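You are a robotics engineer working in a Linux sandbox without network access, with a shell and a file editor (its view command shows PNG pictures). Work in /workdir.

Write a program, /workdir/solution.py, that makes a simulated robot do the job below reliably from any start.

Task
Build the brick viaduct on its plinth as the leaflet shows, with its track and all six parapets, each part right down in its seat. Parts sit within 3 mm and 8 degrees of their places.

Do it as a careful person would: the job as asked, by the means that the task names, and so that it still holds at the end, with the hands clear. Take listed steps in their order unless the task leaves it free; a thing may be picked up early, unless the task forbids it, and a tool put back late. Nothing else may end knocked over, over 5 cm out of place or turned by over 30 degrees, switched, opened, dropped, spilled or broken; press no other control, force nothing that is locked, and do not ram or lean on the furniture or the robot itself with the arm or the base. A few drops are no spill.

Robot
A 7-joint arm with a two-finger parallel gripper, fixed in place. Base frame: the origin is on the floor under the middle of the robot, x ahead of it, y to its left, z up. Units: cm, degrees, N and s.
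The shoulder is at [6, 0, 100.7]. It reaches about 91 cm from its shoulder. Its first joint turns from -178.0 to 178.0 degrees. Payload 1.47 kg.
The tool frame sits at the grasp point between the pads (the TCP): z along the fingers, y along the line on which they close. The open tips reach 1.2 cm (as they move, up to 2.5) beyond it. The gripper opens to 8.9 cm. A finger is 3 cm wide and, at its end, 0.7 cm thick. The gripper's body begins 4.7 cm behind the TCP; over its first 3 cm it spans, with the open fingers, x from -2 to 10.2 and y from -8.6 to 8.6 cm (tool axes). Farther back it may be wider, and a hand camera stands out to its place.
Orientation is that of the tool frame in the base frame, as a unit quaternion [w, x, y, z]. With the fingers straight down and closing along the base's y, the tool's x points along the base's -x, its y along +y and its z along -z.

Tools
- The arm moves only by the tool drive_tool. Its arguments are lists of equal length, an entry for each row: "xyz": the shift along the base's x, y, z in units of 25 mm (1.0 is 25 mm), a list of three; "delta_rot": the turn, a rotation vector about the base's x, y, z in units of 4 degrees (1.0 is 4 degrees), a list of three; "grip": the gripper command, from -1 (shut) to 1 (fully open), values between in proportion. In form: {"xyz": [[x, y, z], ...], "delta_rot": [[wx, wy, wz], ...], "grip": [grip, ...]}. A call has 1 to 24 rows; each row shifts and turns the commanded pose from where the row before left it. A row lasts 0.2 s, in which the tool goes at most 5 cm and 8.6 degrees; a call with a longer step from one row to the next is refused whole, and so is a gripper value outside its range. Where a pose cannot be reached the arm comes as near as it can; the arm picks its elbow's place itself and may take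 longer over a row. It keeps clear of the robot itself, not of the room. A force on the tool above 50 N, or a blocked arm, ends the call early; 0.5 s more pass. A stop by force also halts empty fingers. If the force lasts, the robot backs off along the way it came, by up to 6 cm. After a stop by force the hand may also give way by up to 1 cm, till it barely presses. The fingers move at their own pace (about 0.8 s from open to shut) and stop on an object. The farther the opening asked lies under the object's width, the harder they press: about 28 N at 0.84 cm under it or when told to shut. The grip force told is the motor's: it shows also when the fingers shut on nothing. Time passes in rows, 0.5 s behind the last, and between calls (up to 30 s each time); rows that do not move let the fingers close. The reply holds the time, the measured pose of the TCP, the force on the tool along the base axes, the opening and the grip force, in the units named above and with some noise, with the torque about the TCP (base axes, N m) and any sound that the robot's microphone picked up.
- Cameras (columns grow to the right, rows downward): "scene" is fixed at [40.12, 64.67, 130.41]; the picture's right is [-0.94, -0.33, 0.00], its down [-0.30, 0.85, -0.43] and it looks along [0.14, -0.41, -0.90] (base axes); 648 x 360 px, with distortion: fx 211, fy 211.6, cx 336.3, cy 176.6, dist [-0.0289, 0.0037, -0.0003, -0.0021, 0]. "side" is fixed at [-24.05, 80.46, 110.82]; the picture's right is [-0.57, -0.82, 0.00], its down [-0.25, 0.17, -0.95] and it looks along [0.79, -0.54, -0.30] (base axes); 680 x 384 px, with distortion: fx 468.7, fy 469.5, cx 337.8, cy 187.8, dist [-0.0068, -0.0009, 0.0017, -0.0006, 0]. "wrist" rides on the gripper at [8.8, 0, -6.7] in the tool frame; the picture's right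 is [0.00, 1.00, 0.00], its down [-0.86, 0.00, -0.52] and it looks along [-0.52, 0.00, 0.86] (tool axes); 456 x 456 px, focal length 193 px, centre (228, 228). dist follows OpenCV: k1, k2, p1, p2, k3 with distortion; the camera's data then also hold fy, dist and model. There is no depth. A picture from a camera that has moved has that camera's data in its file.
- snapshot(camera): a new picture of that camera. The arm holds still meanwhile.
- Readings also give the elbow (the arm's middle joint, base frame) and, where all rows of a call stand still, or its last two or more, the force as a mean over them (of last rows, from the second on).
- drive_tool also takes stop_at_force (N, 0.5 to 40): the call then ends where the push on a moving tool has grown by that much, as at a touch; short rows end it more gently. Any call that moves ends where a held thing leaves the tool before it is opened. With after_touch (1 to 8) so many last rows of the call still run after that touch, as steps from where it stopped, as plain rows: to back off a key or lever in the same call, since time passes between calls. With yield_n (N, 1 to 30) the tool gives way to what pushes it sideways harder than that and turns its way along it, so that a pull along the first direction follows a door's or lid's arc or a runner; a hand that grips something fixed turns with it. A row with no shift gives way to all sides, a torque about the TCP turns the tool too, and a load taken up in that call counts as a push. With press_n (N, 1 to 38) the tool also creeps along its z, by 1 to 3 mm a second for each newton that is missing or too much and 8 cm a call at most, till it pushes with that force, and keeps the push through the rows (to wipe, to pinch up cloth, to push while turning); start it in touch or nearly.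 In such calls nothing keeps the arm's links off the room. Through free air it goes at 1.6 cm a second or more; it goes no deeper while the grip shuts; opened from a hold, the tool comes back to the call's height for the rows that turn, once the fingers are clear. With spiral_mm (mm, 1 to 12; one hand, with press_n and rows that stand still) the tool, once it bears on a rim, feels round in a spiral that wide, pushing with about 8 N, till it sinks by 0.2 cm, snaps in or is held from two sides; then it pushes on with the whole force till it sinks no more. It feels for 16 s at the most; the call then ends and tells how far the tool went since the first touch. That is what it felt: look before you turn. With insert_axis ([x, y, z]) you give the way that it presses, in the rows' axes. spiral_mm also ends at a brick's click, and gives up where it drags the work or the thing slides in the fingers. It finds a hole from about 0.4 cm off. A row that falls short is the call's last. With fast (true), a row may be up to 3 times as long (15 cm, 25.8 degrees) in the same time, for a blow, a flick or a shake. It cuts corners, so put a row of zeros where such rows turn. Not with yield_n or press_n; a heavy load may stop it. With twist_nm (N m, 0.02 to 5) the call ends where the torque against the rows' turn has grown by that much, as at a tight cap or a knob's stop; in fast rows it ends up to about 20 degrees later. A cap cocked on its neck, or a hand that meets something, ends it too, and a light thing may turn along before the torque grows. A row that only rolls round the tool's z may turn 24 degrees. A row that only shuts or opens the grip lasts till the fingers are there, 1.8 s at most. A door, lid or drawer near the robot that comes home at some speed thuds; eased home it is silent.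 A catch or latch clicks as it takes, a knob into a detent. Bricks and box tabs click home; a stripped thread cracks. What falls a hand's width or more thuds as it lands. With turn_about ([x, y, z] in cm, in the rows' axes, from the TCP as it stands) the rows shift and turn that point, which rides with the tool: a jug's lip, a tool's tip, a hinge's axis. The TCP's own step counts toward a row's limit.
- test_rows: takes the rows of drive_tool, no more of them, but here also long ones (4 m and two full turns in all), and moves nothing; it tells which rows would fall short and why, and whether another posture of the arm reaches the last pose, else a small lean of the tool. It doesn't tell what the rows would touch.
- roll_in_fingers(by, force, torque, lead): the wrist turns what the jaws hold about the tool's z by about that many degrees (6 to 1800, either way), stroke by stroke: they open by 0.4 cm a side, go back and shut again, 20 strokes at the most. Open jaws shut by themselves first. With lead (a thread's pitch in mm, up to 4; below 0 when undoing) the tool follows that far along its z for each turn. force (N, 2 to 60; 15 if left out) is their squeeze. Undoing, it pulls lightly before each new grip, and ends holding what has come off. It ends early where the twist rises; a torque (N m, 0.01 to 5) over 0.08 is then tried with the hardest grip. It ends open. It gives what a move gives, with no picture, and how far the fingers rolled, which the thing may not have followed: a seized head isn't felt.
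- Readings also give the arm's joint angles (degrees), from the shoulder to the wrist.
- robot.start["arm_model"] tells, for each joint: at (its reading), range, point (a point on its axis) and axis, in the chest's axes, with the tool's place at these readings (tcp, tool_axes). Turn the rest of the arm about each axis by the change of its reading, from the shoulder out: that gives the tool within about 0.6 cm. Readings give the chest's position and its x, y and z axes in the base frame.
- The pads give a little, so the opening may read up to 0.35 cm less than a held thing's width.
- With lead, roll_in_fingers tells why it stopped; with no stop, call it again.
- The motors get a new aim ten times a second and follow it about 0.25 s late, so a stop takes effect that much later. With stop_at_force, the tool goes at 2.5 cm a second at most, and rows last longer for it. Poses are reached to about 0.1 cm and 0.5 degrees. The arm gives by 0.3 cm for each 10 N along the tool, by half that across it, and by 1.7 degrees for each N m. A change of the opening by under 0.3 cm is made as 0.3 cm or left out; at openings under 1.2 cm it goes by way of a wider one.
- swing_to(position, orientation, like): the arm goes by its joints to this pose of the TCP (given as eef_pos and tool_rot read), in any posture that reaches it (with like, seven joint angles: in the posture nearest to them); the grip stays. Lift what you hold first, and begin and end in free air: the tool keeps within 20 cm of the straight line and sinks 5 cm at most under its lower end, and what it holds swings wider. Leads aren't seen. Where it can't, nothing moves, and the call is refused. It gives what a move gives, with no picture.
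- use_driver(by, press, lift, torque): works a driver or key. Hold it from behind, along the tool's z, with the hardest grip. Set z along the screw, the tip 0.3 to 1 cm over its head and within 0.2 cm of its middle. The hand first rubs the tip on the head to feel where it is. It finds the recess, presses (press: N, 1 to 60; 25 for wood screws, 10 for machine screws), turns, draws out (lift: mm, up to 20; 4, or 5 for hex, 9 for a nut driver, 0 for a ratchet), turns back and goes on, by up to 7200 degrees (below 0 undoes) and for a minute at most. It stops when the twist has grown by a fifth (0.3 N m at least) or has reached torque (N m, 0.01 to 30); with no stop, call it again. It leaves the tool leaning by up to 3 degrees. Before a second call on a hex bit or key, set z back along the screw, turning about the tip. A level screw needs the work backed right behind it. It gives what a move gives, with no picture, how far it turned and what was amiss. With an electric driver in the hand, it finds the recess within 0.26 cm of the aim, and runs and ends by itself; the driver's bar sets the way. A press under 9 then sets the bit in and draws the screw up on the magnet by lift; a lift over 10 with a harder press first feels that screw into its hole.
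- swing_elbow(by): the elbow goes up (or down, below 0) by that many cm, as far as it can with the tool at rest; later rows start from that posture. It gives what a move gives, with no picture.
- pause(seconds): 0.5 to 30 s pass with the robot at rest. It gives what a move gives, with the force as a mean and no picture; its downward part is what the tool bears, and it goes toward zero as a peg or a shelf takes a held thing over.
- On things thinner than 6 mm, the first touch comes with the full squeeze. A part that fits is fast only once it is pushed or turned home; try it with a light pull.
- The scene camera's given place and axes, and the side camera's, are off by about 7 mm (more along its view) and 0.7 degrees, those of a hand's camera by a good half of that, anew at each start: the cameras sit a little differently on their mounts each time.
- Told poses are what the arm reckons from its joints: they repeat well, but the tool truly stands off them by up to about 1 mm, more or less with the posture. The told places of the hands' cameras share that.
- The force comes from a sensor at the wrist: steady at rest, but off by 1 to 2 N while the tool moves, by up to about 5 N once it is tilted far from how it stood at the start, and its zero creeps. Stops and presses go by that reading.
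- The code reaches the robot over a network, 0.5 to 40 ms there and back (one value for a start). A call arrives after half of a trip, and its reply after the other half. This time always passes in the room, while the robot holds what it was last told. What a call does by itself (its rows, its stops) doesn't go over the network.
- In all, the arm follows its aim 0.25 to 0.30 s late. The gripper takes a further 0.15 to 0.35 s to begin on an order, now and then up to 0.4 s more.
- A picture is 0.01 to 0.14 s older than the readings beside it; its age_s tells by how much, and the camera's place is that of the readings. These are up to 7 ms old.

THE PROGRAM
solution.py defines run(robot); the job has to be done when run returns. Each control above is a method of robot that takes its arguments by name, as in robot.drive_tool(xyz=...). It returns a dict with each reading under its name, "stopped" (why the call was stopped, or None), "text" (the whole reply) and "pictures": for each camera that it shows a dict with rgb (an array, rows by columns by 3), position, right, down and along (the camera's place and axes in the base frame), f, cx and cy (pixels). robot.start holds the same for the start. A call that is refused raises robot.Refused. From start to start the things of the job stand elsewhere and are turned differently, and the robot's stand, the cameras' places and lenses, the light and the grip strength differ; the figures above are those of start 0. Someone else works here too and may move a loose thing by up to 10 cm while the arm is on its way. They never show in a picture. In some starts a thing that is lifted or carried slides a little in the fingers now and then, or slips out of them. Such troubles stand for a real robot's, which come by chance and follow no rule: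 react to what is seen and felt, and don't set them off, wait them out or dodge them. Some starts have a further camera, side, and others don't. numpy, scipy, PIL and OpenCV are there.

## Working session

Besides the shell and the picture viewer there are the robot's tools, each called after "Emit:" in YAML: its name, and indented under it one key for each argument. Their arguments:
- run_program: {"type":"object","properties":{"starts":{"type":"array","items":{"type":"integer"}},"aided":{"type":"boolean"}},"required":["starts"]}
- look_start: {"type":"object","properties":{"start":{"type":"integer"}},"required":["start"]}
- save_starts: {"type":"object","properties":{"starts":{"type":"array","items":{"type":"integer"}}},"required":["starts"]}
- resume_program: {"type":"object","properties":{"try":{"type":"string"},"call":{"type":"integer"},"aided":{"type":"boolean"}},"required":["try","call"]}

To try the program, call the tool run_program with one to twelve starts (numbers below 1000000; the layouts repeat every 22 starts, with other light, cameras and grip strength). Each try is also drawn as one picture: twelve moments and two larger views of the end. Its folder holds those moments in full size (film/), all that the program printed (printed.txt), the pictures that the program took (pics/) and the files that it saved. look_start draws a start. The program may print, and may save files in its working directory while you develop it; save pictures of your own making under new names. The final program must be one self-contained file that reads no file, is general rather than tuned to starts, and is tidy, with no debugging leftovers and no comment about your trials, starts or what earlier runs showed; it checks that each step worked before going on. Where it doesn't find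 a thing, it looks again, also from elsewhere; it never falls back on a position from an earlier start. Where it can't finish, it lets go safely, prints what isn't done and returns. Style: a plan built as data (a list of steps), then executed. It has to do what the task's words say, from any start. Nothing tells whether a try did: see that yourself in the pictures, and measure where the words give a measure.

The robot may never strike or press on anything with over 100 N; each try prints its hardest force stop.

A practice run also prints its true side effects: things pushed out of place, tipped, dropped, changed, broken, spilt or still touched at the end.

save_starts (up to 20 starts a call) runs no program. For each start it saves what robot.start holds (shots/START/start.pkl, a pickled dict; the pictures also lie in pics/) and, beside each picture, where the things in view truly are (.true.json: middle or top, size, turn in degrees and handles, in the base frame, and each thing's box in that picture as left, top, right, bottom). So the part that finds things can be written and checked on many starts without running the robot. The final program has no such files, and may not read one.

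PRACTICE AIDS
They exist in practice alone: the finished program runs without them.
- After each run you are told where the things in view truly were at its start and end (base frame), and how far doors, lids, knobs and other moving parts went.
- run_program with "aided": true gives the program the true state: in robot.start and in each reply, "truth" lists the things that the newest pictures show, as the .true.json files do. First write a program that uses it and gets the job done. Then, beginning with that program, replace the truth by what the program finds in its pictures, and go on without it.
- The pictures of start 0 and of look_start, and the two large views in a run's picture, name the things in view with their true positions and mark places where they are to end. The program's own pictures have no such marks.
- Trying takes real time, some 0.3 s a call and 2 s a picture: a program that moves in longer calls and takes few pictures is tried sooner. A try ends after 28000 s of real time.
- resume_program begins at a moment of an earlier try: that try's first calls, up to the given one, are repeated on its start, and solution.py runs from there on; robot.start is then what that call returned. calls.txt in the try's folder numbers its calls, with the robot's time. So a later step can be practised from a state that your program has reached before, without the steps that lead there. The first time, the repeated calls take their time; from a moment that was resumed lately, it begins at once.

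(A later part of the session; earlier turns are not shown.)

```bash
cd /workdir && cat src/h_plan.py
```

```text
# ------------------------------------------------------------------------------ choosing a grasp

Grasp = namedtuple("Grasp", "pose width square cost")
Transfer = namedtuple("Transfer", "body grasp opening goal seats cost")
Drag = namedtuple("Drag", "body tool move")
Push = namedtuple("Push", "body tool move")
STAND_OFF, LIFT, HOVER = 4.0, 1.5, 1.0
WIDEST = 7.5


def quarter_turns(kind, up):
    """The axes of a part that can come to point up instead of this one, by a quarter turn in the fingers."""
    return [sign * np.cross(axis, up) for axis in np.eye(3)[SHAPES[kind].size < WIDEST] if axis @ up == 0
            for sign in (1, -1)]


@functools.cache
def turns_to_upright(kind, *up):
    reached, turns = [np.array(up)], 0
    while not any(direction[2] == 1 for direction in reached):
        reached, turns = [after for before in reached for after in quarter_turns(kind, before)], turns + 1
    return turns


def up_axis(body, leave_out=None):
    """The part's own axis, with its sign, that points up the most."""
    up = body.pose[2, :3] * (np.arange(3) != leave_out)
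    return np.sign(up) * (np.arange(3) == np.abs(up).argmax())


def pad_contact(shape, tool):
    """Where the pads of a tool at this pose in the part's frame meet it: ends along y, area and middle."""
    points, _, _, area = shape.fine_skin
    x, y, z = apply(invert(tool), points).T
    under = (np.abs(x) < 1.3) & (z < 0) & (z > -2.8)
    if under.sum() < 10:
        return 0.0, 0.0, 0.0, shape.middle
    low, high = y[under].min(), y[under].max()
    sides = under & (y < low + 0.06), under & (y > high - 0.06)
    return low, high, area * min(side.sum() for side in sides), sum(points[side].mean(0) for side in sides) / 2


def grasps_along(shape, axis, up, approach, closing, offsets):
    """Grasps across one axis, over the face that looks along up, at several places and depths."""
    across = np.eye(3)[axis]
    along, sideways = np.cross(across, up), np.cross(closing, approach)
    height, length = shape.size @ np.abs(up), shape.size @ np.abs(along)
    skew = np.degrees(np.arccos(min(abs(closing @ across), 1)))
    if height < 1 and skew >= 1:
        return
    deepest = height - min(0.2, 0.25 * height)
    depths = (0.65, 0.85, 1.1, 1.5) if height < 3 else (1.4, 2.2, 3.2, 4.2)
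    for offset, depth in itertools.product(offsets, np.unique(np.minimum(depths, deepest))):
        tip = shape.middle + up * (height / 2 - depth + 1.5 * abs(sideways @ up))
        tip += along * (offset * length + (approach @ along) * min(1.2, depth / 2))
        tool = frame(np.column_stack([sideways, closing, approach]), tip)
        low, high, area, middle = pad_contact(shape, tool)
        if area > 0.08 if skew < 1 else np.ptp(pad_contact(shape, tool @ shift(0, 0, -0.15))[:2]) > 0.95 * shape.size[axis]:
            tool = tool @ shift(0, (low + high) / 2, -tip_reach(min(high - low, OPEN)))
            cost = 0.35 * abs((middle - shape.middle) @ along) + 0.7 * (axis != 1)
            cost += 0.8 / depth + (0.7 / np.sqrt(area) if skew < 1 else 1 + (skew / 18) ** 2)
            yield from (Grasp(tool @ spin(Z, side), high - low, skew < 1, cost) for side in (0, 180))


def skew_turns(across, outward):
    """Tool orientations that lean away from the robot: straight outward, or about a level closing line near across."""
    for tilt, roll in itertools.product((0, 7, 15, 25, 35, 45), range(0, 180, 12)):
        yield spin(np.cross(outward, Z), tilt) @ spin(Z, roll) @ spin(X, 180)
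    for yaw, tilt in itertools.product((-26, -14, 14, 26), (-32, -20, 20, 32)):
        turn = spin(Z, np.degrees(np.arctan2(across[1], across[0])) + 90 + yaw) @ spin(X, 180) @ spin(Y, tilt)
        if turn[:3, 2] @ outward > 0.1:
            yield turn


def grasps_of(body, outward=None):
    """Ways to hold a part, as tool poses in its frame.

    Square grasps lie flat on two faces. Given the way out from the robot, skew ones are added,
    which keep the tool upright or lean it outward whichever way the part lies.
    """
    grasps = []
    for axis in np.flatnonzero(body.shape.size < WIDEST):
        across = np.eye(3)[axis]
        for quarter, tilt in itertools.product(range(0, 360, 90), (0, 10, -10, 20, -20, 32, -32, 44, -44)):
            up = apply(spin(across, quarter), np.roll(across, 1)).round()
            approach = apply(spin(across, tilt), -up)
            if abs(body.pose[2, axis]) < 0.72 and body.pose[2, :3] @ approach < -0.3:
                grasps += grasps_along(body.shape, axis, up, approach, across, (0, 0.18, -0.18, 0.33, -0.33))
        for turn in skew_turns(body.pose[:3, axis], outward) if outward is not None else ():
            _, closing, approach = (invert(body.pose) @ turn)[:3, :3].T
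            if 0.66 < abs(closing[axis]) < 0.995:
                grasps += grasps_along(body.shape, axis, up_axis(body, axis), approach, closing, (0, 0.25, -0.25))
    return grasps


def slant_cost(tool):
    return (tilt_of(-tool[:3, 2]) / 35) ** 2


def rises_for(tool):
    """Heights at which to check a way straight up; a slanted finger could catch on a ledge between coarse ones."""
    return (3, 7, 12, 17) if tilt_of(-tool[:3, 2]) < 4 else np.arange(1.2, 18, 1.2)


def way_in(tool):
    """Poses that the hand passes on its way to a grasp and away from it."""
    way = [tool @ shift(0, 0, -back) for back in (0, STAND_OFF / 2, STAND_OFF)]
    return np.array(way + [shift(0, 0, rise) @ pose for pose in (way[0], way[-1]) for rise in rises_for(tool)])


def landed(tool, body):
    """The pose at which the shut fingers come down on a part from near this one, or None if they miss it."""
    tool, own = shift(0, 0, 1) @ tool, body.solids()
    inner, whole = (free_fall(solids(finger_boxes(0)[:2] * share, tool), own, 2.0) for share in ((0.8, 0.6, 1), 1))
    return shift(0, 0, -whole) @ tool if inner < 2.0 and whole < 1.6 else None


def rights(transfer):
    """Whether a transfer brings its part nearer to upright."""
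    before, after = (up_axis(transfer.body.at(pose)) for pose in (transfer.body.pose, transfer.goal))
    return turns_to_upright(transfer.body.kind, *after) < turns_to_upright(transfer.body.kind, *before)


class Planner:
    """Chooses how to take a part and where to put it: in its seat if it can, else nearer to that."""

    def __init__(self, world, heeds_loose=True):
        self.world, self.arm, self.heeds_loose = world, world.hand.arm, heeds_loose
        self.failed, self.tried = [], []

    def obstacles(self, body):
        return self.world.obstacles(without=[body] if self.heeds_loose else self.world.loose)

    def bearing(self, pose):
        return unit((pose[:3, 3] - self.arm.points[0]) * (1, 1, 0))

    def reach(self, point):
        return np.linalg.norm((point - self.arm.points[0])[:2])

    def failures_at(self, body):
        return [pose for pose in self.failed if np.linalg.norm(pose[:3, 3] - body.middle) < body.shape.size.max() / 2 + 2]

    def forget(self, body):
        here = self.failures_at(body)
        self.failed = [pose for pose in self.failed if not any(pose is other for other in here)]

    def reach_cost(self, tool, obstacles, lift):
        """The cost of a pose and of the ways to it and from it, or None."""
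        angles = self.arm.solve(tool)
        if angles is None or any(self.arm.solve(pose, angles) is None
                                 for pose in (tool @ shift(0, 0, -STAND_OFF), shift(0, 0, lift) @ tool)):
            return None
        top = self.arm.rise(tool, angles, max(tool[2, 3], self.world.site[2, 3] + 18) + 6)[-1][0]
        if clearance(self.arm.forearm(angles), obstacles) < 1 or clearance(solids(hand_boxes(3), top), obstacles) < 2:
            return None
        return self.arm.strain(angles)

    def room(self, tool, width, obstacles, sides):
        """The widest of the openings that leaves the hand room on its way in, and a cost for tightness."""
        if clearance(solids(hand_boxes(max(width + 2 * sides[-1], 1.3), width), tool), obstacles, 0.2) < 0.1:
            return None, None
        way = way_in(tool)
        for side in sides:
            opening = max(width + 2 * side, 1.3)
            gap = clearance(solids(hand_boxes(opening, width), way), obstacles, 0.5)
            if gap > 0.1 and opening < OPEN:
                return opening, 1.5 * (0.5 - gap) + 0.8 * (sides[0] - side)
        return None, None

    def is_under_cover(self, body):
        """Whether a part that lies on the ground would catch on an arch or a deck if it were lifted."""
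        cover = [other.solids() for other in self.world.seated.values() if other.kind in ("arch", "deck")]
        if not cover or self.world.is_aloft(body):
            return False
        now, lifted = (clearance(solids(body.shape.boxes, [shift(0, 0, rise) @ body.pose for rise in rises]),
                                 np.concatenate(cover), 0.3) for rises in ([0], range(1, 14)))
        return lifted < now - 0.15

    def way_out(self, body, grasp, obstacles):
        """The level move that takes a part, once it is lifted a little, out from under the viaduct, or None."""
        if not self.is_under_cover(body):
            return np.zeros(3)
        carried = np.concatenate([body.solids(), solids(hand_boxes(grasp.width), body.pose @ grasp.pose)])
        for line, sign in itertools.product((unit(length_of(body) * (1, 1, 0)), self.world.site[:3, 1]), (-1, 1)):
            for move in np.outer(np.arange(1, 15), sign * line):
                rows, moved = carried.copy(), body.at(shift(move + LIFT * Z) @ body.pose)
                rows[:, 0] += move + LIFT * Z
                if clearance(rows, obstacles, 0.2) < 0.1 or self.arm.solve(moved.pose @ grasp.pose) is None:
                    break
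                if not self.is_under_cover(moved.at(shift(-sign * line) @ moved.pose)):
                    return move
        return None

    def picks(self, body, grasps, obstacles, extra_cost=lambda grasp: 0):
        """The grasps that can be had on the part as it lies, cheapest first, with opening and cost."""
        own, covered, beyond_reach = body.solids(), self.is_under_cover(body), set()
        may_graze = body.kind == "parapet" and self.world.is_aloft(body)
        costs = [grasp.cost + slant_cost(body.pose @ grasp.pose) + extra_cost(grasp) for grasp in grasps]
        for index in np.argsort(costs):
            if np.isinf(costs[index]):
                return
            grasp = grasps[index]
            tool = body.pose @ grasp.pose
            if (spot := tuple(np.round(np.r_[tool[:3, 3] / 0.7, 10 * tool[:3, :2].ravel()]))) in beyond_reach:
                continue
            opening, tightness = self.room(tool, grasp.width, obstacles, (0.9, 0.6, 0.35))
            if not opening and may_graze and grasp.square:
                opening, tightness = self.room(shift(0, 0, 0.2) @ tool, grasp.width, obstacles, (0.6, 0.35))[0], 2.0
            if not opening or clearance(solids(hand_boxes(grasp.width + 0.4 if grasp.square else opening), tool), own) < 0.1:
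                continue
            if (strain := self.reach_cost(tool, obstacles, 5)) is None:
                beyond_reach.add(spot)
            elif not covered or self.way_out(body, grasp, obstacles) is not None:
                again = sum(abs(tool[:3, 1] @ pose[:3, 1]) ** 4 * (1 + (np.abs(tool - pose).max() < 0.6)) / 2
                            for pose in self.failures_at(body))
                yield grasp, opening, costs[index], tightness + strain + 2.5 * again

    def to_seat(self, body, seat, proud):
        """The best transfer of a part into its seat, where it may be let go that much proud."""
        obstacles, best = self.obstacles(body), None
        goals = [way.pose for way in body.at(seat).ways_round()]

        def at_seat(grasp):
            tool = seat @ grasp.pose
            return slant_cost(tool) if grasp.square and tilt_of(-tool[:3, 2]) < 40 else np.inf

        for grasp, opening, base, extra in self.picks(body, grasps_of(body), obstacles, at_seat):
            if best and base > best.cost:
                break
            for goal in goals:
                tool = shift(0, 0, proud) @ goal @ grasp.pose
                release, tightness = self.room(tool, grasp.width, obstacles, (0.4,))
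                if release and (strain := self.reach_cost(tool, obstacles, 7)) is not None:
                    roll = np.linalg.norm(turn_between(body.pose, goal)) / 400
                    if not best or base + extra + tightness + strain + roll < best.cost:
                        best = Transfer(body, grasp, opening, goal, True, base + extra + tightness + strain + roll)
        return best

    def to_channel(self, body, seat):
        """For a track in its channel: a push on its end if it lies flat, else a grasp that lines it up as it shuts."""
        goal = min(body.at(seat).ways_round(), key=body.distance)
        off = invert(goal.pose) @ body.pose
        x, y, z = apply(off, body.shape.middle) - body.shape.middle
        if body.kind != "track" or off[2, 2] < 0.95 or abs(off[1, 0]) > 0.14 or max(abs(x) / 4, abs(y), abs(z)) > 1:
            return None
        (length, width, _), obstacles = body.shape.size, self.obstacles(body)
        turns = sorted((goal.pose @ spin(X, 180) @ spin(Z, side) for side in (0, 180)),
                       key=lambda turn: np.linalg.norm(turn_between(self.world.hand.aim, turn)))
        along = goal.pose[:3, 0] * np.sign(x)
        if abs(x) > 0.15 and body.distance(goal.at(goal.pose @ shift(x, 0, 0))) < 0.3:
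            for turn in turns:
                tool = shift((abs(x) + length / 2 + 2.0) * along + (0.2 + tip_reach(0)) * Z) @ turn
                move = -(abs(x) + 0.55) * along
                if self.can_sink(self.world.obstacles(), tool) and self.can_slide(obstacles, tool, move):
                    return Push(body, tool, move)
        for turn in turns:
            tool = shift(abs(x) * along + (0.37 + tip_reach(width)) * Z) @ turn
            opening = self.room(tool, width, obstacles, (abs(y) + 0.8,))[0]
            if opening and self.reach_cost(tool, obstacles, 5) is not None:
                return Transfer(body, Grasp(invert(body.pose) @ tool, width, True, 0), opening, goal.pose, True, 0)
        return None

    def free_spots(self, body, avoid=()):
        """Roomy places on the board at a handy reach, clear of the points to avoid."""
        obstacles, spots = self.obstacles(body)[len(SURROUNDINGS):], []
        for x, y in itertools.product(range(-39, 40, 3), np.arange(-17, 9, 2.5)):
            place = self.world.site @ shift(x, y, 0)
            gaps = [clearance(solids(np.array([[(-0.1, -0.1, low), (0.1, 0.1, 15)]]), place), obstacles, enough)
                    for low, enough in ((0.1, 8), (3, 14))]
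            if gaps[0] > 3 and all(np.linalg.norm((place[:3, 3] - point)[:2]) > 15 for point in avoid):
                rim = max(6 - min(BOARD_X[1] - abs(x), y - BOARD_Y[0], BOARD_Y[1] - y), 0)
                way = np.linalg.norm(place[:3, 3] - body.middle)
< truncated lines 273-289 >
...gning(up, Z)))
        return sorted(((cost + 0.6 * slant_cost(turn @ grasp.pose), turn) for cost, turn in ways), key=lambda way: way[0])

    def can_go_on(self, body, obstacles):
        """Whether a part that is stood so is upright, or can be taken for its next quarter turn."""
        up = up_axis(body)
        now = turns_to_upright(body.kind, *up)
        for after in quarter_turns(body.kind, up):
            across = np.cross(up, after)
            if turns_to_upright(body.kind, *after) < now:
                tip = body.shape.middle + (up + after) * (body.shape.size / 2 - 0.3)
                tool = body.pose @ frame(np.column_stack([unit(up - after), across, -unit(up + after)]), tip)
                width = body.shape.size @ np.abs(across)
                for pose in (tool @ spin(Z, side) @ shift(0, 0, -tip_reach(width)) for side in (0, 180)):
                    if self.room(pose, width, obstacles, (0.6,))[0] and self.reach_cost(pose, obstacles, 5) is not None:
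                        return True
        return now == 0

    def overhang(self, body):
        """How far a thin part that stands on its end would reach past the board's long edges if it fell over."""
        thin, height = body.shape.size.argmin(), body.shape.size @ np.abs(up_axis(body))
        if height < 10 * body.shape.size[thin]:
            return 0
        ends = apply(invert(self.world.site), body.middle + np.outer((-1, 1), 1.3 * height * body.pose[:3, thin]))
        return max(BOARD_Y[0] - ends[:, 1].min(), ends[:, 1].max() - BOARD_Y[1], 0)

    def place_for(self, body, grasp, spots, limit=np.inf):
        """The cost and the pose of the best place on the board for a part held so, or None."""
        obstacles, best = self.obstacles(body), None
        for (base, turn), (rank, spot), yaw in itertools.product(
                self.rests(body, grasp), enumerate(spots), range(0, 360, 30)):
            if base + 0.2 * rank > limit - 0.3:
                continue
            stood = body.at(spot @ spin(Z, yaw) @ turn @ shift(-body.shape.middle))
            stood = stood.at(shift(0, 0, spot[2, 3] - stood.bottom) @ stood.pose)
            if self.elbow_room(stood, obstacles) < 1.5:
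                continue
            tool = stood.pose @ grasp.pose
            release, tightness = self.room(tool, grasp.width, obstacles, (0.6,))
            if release and (strain := self.reach_cost(tool, obstacles, 4)) is not None:
                cost = base + 0.2 * rank + tightness + strain + 0.5 * abs(self.bearing(tool) @ tool[:3, 1])
                cost += self.overhang(stood)
                if cost < limit:
                    cost += 4 * (not self.can_go_on(stood, obstacles)) + 0.3 * RANDOM.random()
                if cost < limit:
                    limit, best = cost, (cost, stood.pose)
        return best

    def to_board(self, body, avoid=()):
        """The best transfer to a free place on the board."""
        spots, best, tried = self.free_spots(body, avoid), None, Counter()
        for grasp, opening, base, extra in self.picks(body, grasps_of(body, self.bearing(body.pose)), self.obstacles(body),
                                                      lambda grasp: self.rests(body, grasp)[0][0]):
            if (best and base > best.cost - 0.5) or tried.total() > 30:
                break
            if tried[turn := tuple(grasp.pose[:3, :3].round(1).ravel())] < 2:
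                tried[turn] += 1
                taking = base + extra - self.rests(body, grasp)[0][0]
                if place := self.place_for(body, grasp, spots, best.cost - taking if best else np.inf):
                    best = Transfer(body, grasp, opening, place[1], False, taking + place[0])
        return best

    def laid_flat(self, body):
        """The part set flat on the board or on the table, or None if it would lie across an edge."""
        x, y, _ = apply(invert(self.world.site) @ body.pose, box_corners(body.shape.hull)).T
        on_board = (np.abs(x) < BOARD_X[1]) & (y > BOARD_Y[0]) & (y < BOARD_Y[1])
        if on_board.any() != on_board.all() or y.min() < TABLE_FRONT + 0.8 or np.abs(x).max() > 54:
            return None
        return levelled(body, self.world.site[2, 3] - BOARD_THICKNESS * (not on_board.all()))

    def elbow_room(self, body, obstacles):
        """How much free ground a part would have round it if it lay flat where it is, up to 4 cm."""
        if (flat := self.laid_flat(body)) is None:
            return -np.inf
        on_board = flat.bottom > self.world.site[2, 3] - 0.1
        return clearance(flat.hull(), np.delete(obstacles, [0, 1] if on_board else [1], 0), 4) - 3 * (not on_board)

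    def pushers(self, point, length):
        """Poses of the shut hand with its lowest spot at the point, square to a length; upright ones first."""
        tips = box_corners(finger_boxes(0)[:2]).reshape(-1, 3)
        heading = np.degrees(np.arctan2(length[1], length[0]))
        leans = [np.eye(4)] + [spin(apply(spin(Z, heading + way), X), tilt)
                               for tilt in (10, 18, 27, 38) for way in range(0, 360, 90)]
        for lean, roll in itertools.product(leans, (0, 180, 90, 270)):
            turn = lean @ spin(Z, heading + roll) @ spin(X, 180)
            points = apply(turn, tips)
            yield shift(point - points[points[:, 2] < points[:, 2].min() + 0.2].mean(0)) @ turn

    def can_push(self, obstacles, *poses):
        return (clearance(solids(hand_boxes(0), poses), obstacles, 0.1) > 0.05
                and self.reach_cost(poses[-1], obstacles, 4) is not None)

    def can_sink(self, obstacles, tool):
        """Whether the shut hand can come in to over a pose and sink to it; no pose is tried twice."""
        way = [shift(0, 0, rise) @ tool @ shift(0, 0, -STAND_OFF) for rise in rises_for(tool)]
        way += [shift(0, 0, HOVER) @ tool @ shift(0, 0, -back) for back in (STAND_OFF, STAND_OFF / 2, 0)]
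        return all(np.abs(tool - move.tool).max() > 0.3 for move in self.tried) and self.can_push(obstacles, *way, tool)

    def can_slide(self, obstacles, tool, move):
        return self.can_push(obstacles, *between(tool, shift(move) @ tool, 2.0))

    @staticmethod
    def free_moves(body, line, obstacles):
        """The moves along a line, up to the first that takes the part into something."""
        def gap(move):
            return clearance(body.at(shift(move + 0.2 * Z) @ body.pose).hull(), obstacles, 0.0)

        jammed = gap(0 * Z) - 0.05
        return itertools.takewhile(lambda move: gap(move) > jammed, line)

    def slides(self, body, obstacles):
        """The straight moves that are open to a part and better its place, the best first."""
        def cost(move):
            moved = body.at(shift(move) @ body.pose)
            room = self.elbow_room(moved, obstacles) + clearance(moved.hull(), self.world.leaflet.solids(), 4)
            return 0.3 * max(self.reach(moved.middle) - 64, 0) - room

        options, now = [], cost(0 * Z)
        for heading in range(0, 360, 15):
            direction = apply(spin(Z, heading), self.world.site[:3, 0])
            for move in self.free_moves(body, np.outer(np.arange(1.5, 38, 1.5), direction), obstacles):
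                if cost(move) < now - 0.3:
                    options.append((cost(move) + 0.06 * np.linalg.norm(move) + 0.3 * RANDOM.random(), move))
        moves = []
        for _, move in sorted(options, key=lambda option: option[0]):
            if len(moves) < 40 and all(np.linalg.norm(move - other) > 2 for other in moves):
                moves.append(move)
        return moves

    def to_shove(self, body):
        """A push from behind the upper end of a part that leans lengthwise, to make it drop flat."""
        length = length_of(body)
        if abs(unit(length)[2]) < 0.07:
            return None
        length *= -np.sign(length[2])
        ahead, obstacles = unit(length * (1, 1, 0)), self.world.obstacles()
        corners = apply(body.pose, box_corners(body.shape.hull))
        end = corners[(corners - body.middle) @ length < 0]
        for back in (1.5, 2.3):
            for tool in self.pushers(np.r_[end[:, :2].mean(0), end[:, 2].min() + 0.35] - back * ahead, length):
                move = (back + 2) * ahead
                if self.can_sink(obstacles, tool) and self.can_slide(self.obstacles(body), tool, move):
                    return Drag(body, tool, move)
        return None

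    def budges(self, body, obstacles):
        """The short moves that are open to a part on top of the viaduct; one toward the deck's edge comes first."""
        x, y, _ = apply(invert(self.world.site), body.middle)
        along, outward = self.world.site[:3, 0], self.world.site[:3, 1] * np.sign(y)
        lines = [np.outer((0.45, 0.9, 1.35)[:1 + 2 * (abs(y) < 1.2)], outward), np.outer((0.45, 0.9, 1.35), -outward)]
        lines += [np.outer(np.arange(1.5, 11 - sign * x, 1.5), sign * along) for sign in (1, -1)]
        return [move for line in lines for move in self.free_moves(body, line, obstacles)]

    def to_turn(self, body):
        """A pull on the near end of a part that lies far out, to make it point at the robot: the hand leans that way."""
        outward, obstacles = self.bearing(body.pose), self.obstacles(body)
        length = length_of(body) * np.sign(length_of(body) @ outward)
        if self.reach(body.middle) < 68 or unit(length) @ outward > 0.85 or self.laid_flat(body) is None:
            return None
        inward, far_end = unit(np.cross(length, np.cross(length, outward))), body.middle + length / 2
        side = body.middle - 0.35 * length - inward * (body.shape.size @ np.abs(inward @ body.pose[:3, :3])) / 2
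        for angle, back in itertools.product((30, 20, 12), (1.4, 2.2, 3.0)):
            turned = body.at(about(far_end, spin(unit(np.cross(inward, length)), angle)) @ body.pose)
            if self.laid_flat(turned) and clearance(turned.hull(), obstacles[len(SURROUNDINGS):]) > 0.2:
                move = inward * (back - 0.8 + 0.8 * np.linalg.norm(length) * np.tan(np.radians(angle)))
                for tool in self.pushers(np.r_[side[:2], body.bottom + 0.2] - back * inward, length):
                    if self.can_sink(self.world.obstacles(), tool) and self.can_slide(obstacles, tool, move):
                        return Push(body, tool, move)
        return None

    def draggers(self, body, obstacles):
        """Poses in which the shut hand can press on a part: on its middle line if it can, else on its edge."""
        length, tools = length_of(body), []
        top = body.middle + Z * (body.shape.size @ np.abs(up_axis(body))) / 2
        for side, along in itertools.product((0, 1.5, -1.5, 2.7, -2.7), (0, 0.35, -0.35)):
            poses = (landed(tool, body) for tool in self.pushers(top + along * length + side * unit(np.cross(length, Z)), length))
            tools += itertools.islice((tool for tool in poses if tool is not None and self.can_sink(obstacles, tool)), 5)
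            if len(tools) > 14:
                break
        return tools

    def to_drag(self, body):
        """A drag or a push with the shut hand that takes a part to where it can be grasped, or nearer to that."""
        aloft = self.world.is_aloft(body)
        if aloft and body.kind != "parapet":
            return None
        if not aloft and (shove := self.to_shove(body)):
            return shove
        obstacles, fallback = self.obstacles(body), None
        shunned = obstacles if aloft else np.concatenate([obstacles, self.world.berth()])
        tools, grasps = self.draggers(body, shunned), grasps_of(body if aloft else levelled(body, 0))
        in_vain = [drag.move for drag in self.tried if drag.body.kind == body.kind and drag.body.offset(body) < 0.8]
        moves = (self.budges if aloft else self.slides)(body, obstacles) if tools else ()
        drags = (next((Drag(body, tool, move) for tool in tools if self.can_slide(shunned, tool, move)), None)
                 for move in moves if aloft or sum(unit(move) @ unit(other) > 0.8 for other in in_vain) < 2)
        for drag in itertools.islice(filter(None, drags), 16):
            moved = body.at(shift(drag.move) @ body.pose)
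            if any(self.picks(moved if aloft else self.laid_flat(moved), grasps, obstacles)):
                return drag
            fallback = fallback or drag
        return (None if aloft else self.to_turn(body)) or fallback

    def aside(self, body, avoid):
        """A move that takes a part out of the way."""
        return self.to_board(body, avoid) or self.to_drag(body)

    def unblock(self, body, seat, proud, liftable):
        """A move for a loose neighbour that is in the way of the transfer that the part needs, or None."""
        alone = Planner(self.world, heeds_loose=False)
        wish = alone.to_seat(body, seat, proud) or alone.to_board(body)
        if wish is None or (liftable and not wish.seats and not rights(wish)):
            return None
        ways = [way_in(pose @ wish.grasp.pose) for pose in [body.pose] * (not (liftable and wish.seats)) + [wish.goal] * wish.seats]
        swept = solids(hand_boxes(wish.opening, wish.grasp.width), np.concatenate(ways))
        for other in sorted(self.world.loose, key=lambda other: clearance(swept, other.hull())):
            if other is not body and clearance(swept, other.hull()) < 0.2:
                if move := self.aside(other, [body.middle, seat[:3, 3]]):
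                    return move
        return None

    def easiest(self, kind, seat, proud):
        """The loose part of that kind to take next."""
        def effort(body):
            if self.world.is_aloft(body) and len(self.failures_at(body)) < 10:
                return 0
            direct = self.to_seat(body, seat, proud)
            return direct.cost if direct else 20 + self.reach(body.middle) + 30 * len(self.failures_at(body))
        return min((body for body in self.world.loose if body.kind == kind), key=effort)

    def choose(self, body, seat, proud):
        """Straight into the seat; else a stop on the board, a neighbour out of the way, or a drag."""
        failures = len(self.failures_at(body))
        may_drag = not self.world.is_at_viaduct(body) or (self.world.is_aloft(body) and abs(body.pose[2, 2]) < 0.5)
        if drag := failures % 4 == 3 and may_drag and self.to_drag(body):
            self.failed.append(drag.tool)
            return drag
        direct, lining_up = self.to_seat(body, seat, proud), self.to_channel(body, seat)
        if lining_up and (not direct or failures % 2):
            return lining_up
        if direct and direct.cost < 6 + 6 * self.world.is_aloft(body):
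            return direct
        staged = self.to_board(body)
        if direct:
            return staged if staged and staged.cost + 4 < direct.cost else direct
        if staged and rights(staged):
            return staged
        return self.unblock(body, seat, proud, staged is not None) or staged or self.to_drag(body)
```

```bash
cd /workdir && cat src/g_world.py && cat q16.py
```

```text
# ---------------------------------------------------------------------------- what stands where

SURROUNDINGS = np.array([box for box, _ in block(BOARD_X, BOARD_Y, (-5, 0)) + block(90, (TABLE_FRONT, 70), (-9, -BOARD_THICKNESS))])
UNSEEN = np.array([box for box, _ in block((-62, -17), (-24, 18), (0, 13)) + block((17, 62), (-24, 18), (0, 9))
                   + block(18, 5.2, (0, 2.2)) + block(18, (-18, -13), (0, 1.5))])
VIADUCT_ROOM = np.array([box for box, _ in block(20, 7, (3, 40))])


class World:
    """The site, the loose parts and the seated ones, as the hand camera has seen them."""

    def __init__(self, hand, plan):
        self.hand, self.plan = hand, plan
        self.site, self.mount, self.palette, self.leaflet = None, CAMERA_MOUNT, None, None
        self.loose, self.fresh, self.seated = [], [], {}
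        self.doubted, self.belied = set(), set()

    def fixed(self):
        return fixtures(self.site) + list(self.seated.values())

    def missing(self):
        kinds = [step.kind for step in self.plan]
        for body in self.loose + list(self.seated.values()) + [self.hand.held] * (self.hand.held is not None):
            kinds.remove(body.kind)
        return kinds

    def open_steps(self):
        """The steps that are not done and have all that they rest on."""
        return [step for step in self.plan
                if step.name not in self.seated and all(name in self.seated for name in step.rests_on)]

    def top_steps(self, gone=()):
        """The steps that are done and that nothing rests on, but for parts that may be gone."""
        done = [step for step in self.plan if step.name in self.seated]
        bearing = [name for step in done if step.name not in gone for name in step.rests_on]
        return [step for step in done if step.name not in bearing]

    def is_at_viaduct(self, body):
        return clearance(body.hull(), solids(VIADUCT_ROOM, self.site)) < 0

    def is_aloft(self, body):
        return body.bottom > self.site[2, 3] + 6

    def obstacles(self, without=()):
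        if self.leaflet is None:
            return np.concatenate([solids(SURROUNDINGS, self.site), solids(UNSEEN, self.site),
                                   solids(LEAFLET.boxes, leaflet_at(self.site, 0, 14, 0))])
        return np.concatenate([solids(SURROUNDINGS, self.site), self.leaflet.solids()]
                              + [body.solids() for body in self.fixed()]
                              + [body.hull() for body in self.loose if body not in without])

    def berth(self):
        """The seated parts with a margin round and over them, for a hand that may stray or sink."""
        return np.concatenate([np.empty((0, 5, 3))] + [
            solids(body.shape.boxes + [(-0.4, -0.4, -0.4), (0.4, 0.4, 1.0)], body.pose) for body in self.seated.values()])

    def views_of(self, target, distance, bearings, slant=27):
        """Pictures of a place from these bearings in the site, each that many degrees from overhead."""
        views, obstacles = [], self.obstacles()
        self.hand.spread(OPEN, obstacles)
        for bearing in bearings:
            direction = self.site[:3, :3] @ apply(spin(Z, bearing) @ spin(Y, slant), Z)
            pose = self.hand.viewpoint(target, target + distance * direction, obstacles)
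            if pose is not None:
                self.hand.travel(pose, obstacles)
                views.append(self.hand.look(self.mount))
        return views

    def views_at(self, x, y, distance, bearings):
        return self.views_of(apply(self.site, np.array([x, y, 1.0])), distance, bearings)

    def locate(self, turn):
        """Finds the plinth: roughly from the room's cameras, then from the hand, all round if need be."""
        pictures = self.hand.robot.start["pictures"]
        guesses = [spot_plinth([fixed_view(pictures[name])], (40, 0), 75, range(65, 92, 3), 1.25)[0]
                   for name in ("scene", "side") if name in pictures]
        guesses += [spin(Z, bearing) @ shift(58, 0, guesses[0][2, 3]) @ spin(Z, -90) for bearing in (0, 45, -45)]
        for self.site in guesses:
            views = self.views_at(0, 0, 34, np.add((-90, 180, 0), turn))
            if len(views) < 2:
                continue
            site, match = spot_plinth(views, self.site[:2, 3], 32, self.site[2, 3] + np.arange(-8, 6, 1.0), 0.6)
            if match > 0.5:
                self.site, self.mount, support = calibrate(site, views)
                if support > 0.4:
                    return views
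        raise Setback("the plinth is not to be seen")

    def feel_board(self):
        """Touches the board with the shut fingers, which tells its height better than pictures do."""
        self.hand.grip(0)
        above = self.site @ shift(3, -9.5, 2.5 + tip_reach(0)) @ spin(Z, -90) @ spin(X, 180)
        self.hand.travel(above if self.hand.arm.solve(above) is not None else above @ spin(Z, 90), self.obstacles())
        rise = self.hand.feel(solids(SURROUNDINGS, self.site), beyond=0.8)
        self.hand.nudge(0, 0, 3)
        return self.site[2, 3] + (rise if abs(rise) < 0.6 else 0)

    def tour(self, turn):
        """Pictures of all the ground on and round the board."""
        all_round = (-90, -20, 50, 130, 200)
        stops = [((36, -5), all_round), ((0, -8), (-90, 90)), ((0, 12), (0, 180)), ((-36, -5), all_round)]
        return [view for (x, y), bearings in stops for view in self.views_at(x, y, 29, np.add(bearings, turn))]

    def explore(self, turn):
        """Finds the board, sets the hand camera by it and finds the parts."""
        views = self.locate(turn)
        height = self.feel_board()
        views += self.tour(turn)
        self.site, self.mount, _ = calibrate(self.site, views, height)
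        self.palette = palette_of(self.site, views)
        self.leaflet = Body(LEAFLET, spot_leaflet(self.site, views, self.palette))
        self.review(views, AREA)

    def survey(self, turn):
        """Looks over the whole table anew."""
        self.review(self.tour(turn), AREA)

    def look_over(self, turn):
        """Looks at the viaduct from all sides."""
        views = []
        for x, bearings in ((-9, (-100, 180, 100)), (0, (90, -90)), (9, (-80, 0, 80))):
            views += self.views_of(apply(self.site, np.array([x, 0, 12.0])), 19, np.add(bearings, turn), slant=35)
        self.review(views, AREA)

    def check_seated(self, views):
        """Notes, from the top down, the seated parts that the pictures plainly do not bear out."""
        for kind in reversed(SHAPES):
            bodies = {step.name: self.seated[step.name] for step in self.top_steps(self.belied) if step.kind == kind}
            if bodies:
                evidence = Evidence(self, views, [body for body in self.fixed() + self.loose if body not in bodies.values()])
                evidence.known += bodies.values()
                self.belied |= {name for name, body in bodies.items() if evidence.belies(body)}
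        self.doubted |= self.belied

    def trace_belied(self, views, area):
        """Looks for the belied parts; one that turns up out of its seat counts as loose."""
        belied = {step.name: self.seated[step.name] for step in reversed(self.plan) if step.name in self.belied}
        evidence = Evidence(self, views, [body for body in self.fixed() if body not in belied.values()])
        for body in self.loose:
            evidence.explain(body)
        found = evidence.find([body.kind for body in belied.values()], area, list(belied.values()))
        for name, seated in list(belied.items()):
            if same := [body for body in found if body.kind == seated.kind and body.offset(seated) < 0.5]:
                found.remove(same[0])
                self.belied.remove(name)
        for name, seated in belied.items():
            if name in self.belied and (strays := [body for body in found if body.kind == seated.kind]):
                found.remove(strays[0])
                self.unseat(name)
                self.loose.append(strays[0])

    def trust(self, name):
        """A part that stands at the right height bears out all that it rests on."""
        self.doubted.discard(name)
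        self.belied.discard(name)
        for below in next(step.rests_on for step in self.plan if step.name == name):
            self.trust(below)

    def unseat(self, name):
        """Takes a part off the list of the seated ones; whatever rests on it counts as loose."""
        self.doubted.discard(name)
        self.belied.discard(name)
        for step in self.plan:
            if name in step.rests_on and step.name in self.seated:
                self.loose.append(self.unseat(step.name))
        return self.seated.pop(name, None)

    def review(self, views, area, suspect=None):
        """Checks the parts against the pictures and looks in the area for those that are gone."""
        evidence = Evidence(self, views, self.fixed())
        before, self.loose = sorted(self.loose, key=lambda body: -body.shape.size.prod()), []
        for body in before:
            if body is not suspect and not evidence.belies(body):
                evidence.explain(body)
                self.loose.append(body)
        self.loose += filter(None, [evidence.confirm(body) for body in before if body not in self.loose])
        seats = [part(step.kind, self.site @ step.place) for step in self.open_steps()]
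        self.loose += evidence.find(self.missing(), area, seats)
        self.check_seated(views)
        if self.belied:
            self.trace_belied(views, area)

    def inspect(self, body, turn=0):
        """Looks closely where a part should be; returns it as now seen, or None if it is not there."""
        x, y, _ = apply(invert(self.site), body.middle)
        fall = body.bottom - self.site[2, 3] - Ground(self.site, self.fixed()).height_at(x, y)
        target = body.middle - Z * fall * (body not in self.loose)
        views = self.views_of(target, 18 + body.shape.size.max() / 3, np.add((-170, -80, 10, 100), turn), slant=32)
        if views:
            self.review(views, np.clip([(x - 16, y - 16), (x + 16, y + 16)], *AREA), body)
        self.fresh = [other for other in self.loose if other.kind == body.kind and np.linalg.norm(other.middle - target) < 3]
        return min(self.fresh, key=lambda other: np.linalg.norm(other.middle - target), default=None)


"""replay a recorded plan: q16.py run call"""
from q12 import *
def plan(run,call):
    st,plans,rev=pickle.load(open(f'runs/{run}/states.pkl','rb')); s=plans[call]
    r=R(); r.start=st; w=World(Hand(r),PLAN); w.site,w.mount,w.palette=s['site'],s['mount'],s['palette']; w.leaflet=Body(LEAFLET,s.get('leaflet',leaflet_at(w.site,0,14,0)))
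    w.loose=[part(k,p) for k,p in s['loose']]; w.seated={n:part(k,p) for n,(k,p) in s['seated'].items()}
    b=next(b for b in w.loose if np.allclose(b.pose,s['body'][1])); step=next(p for p in PLAN if p.name==s['step']); return w,b,step
if __name__=='__main__':
  for c in sys.argv[2:]:
    w,b,step=plan(sys.argv[1],int(c)); P=Planner(w); print(step.name,[loc(w,o) for o in w.loose if np.linalg.norm(o.middle-b.middle)<15])
    print(' ->',show(w,P.choose(b,w.site@step.place,FITS[step.kind].proud)))
```

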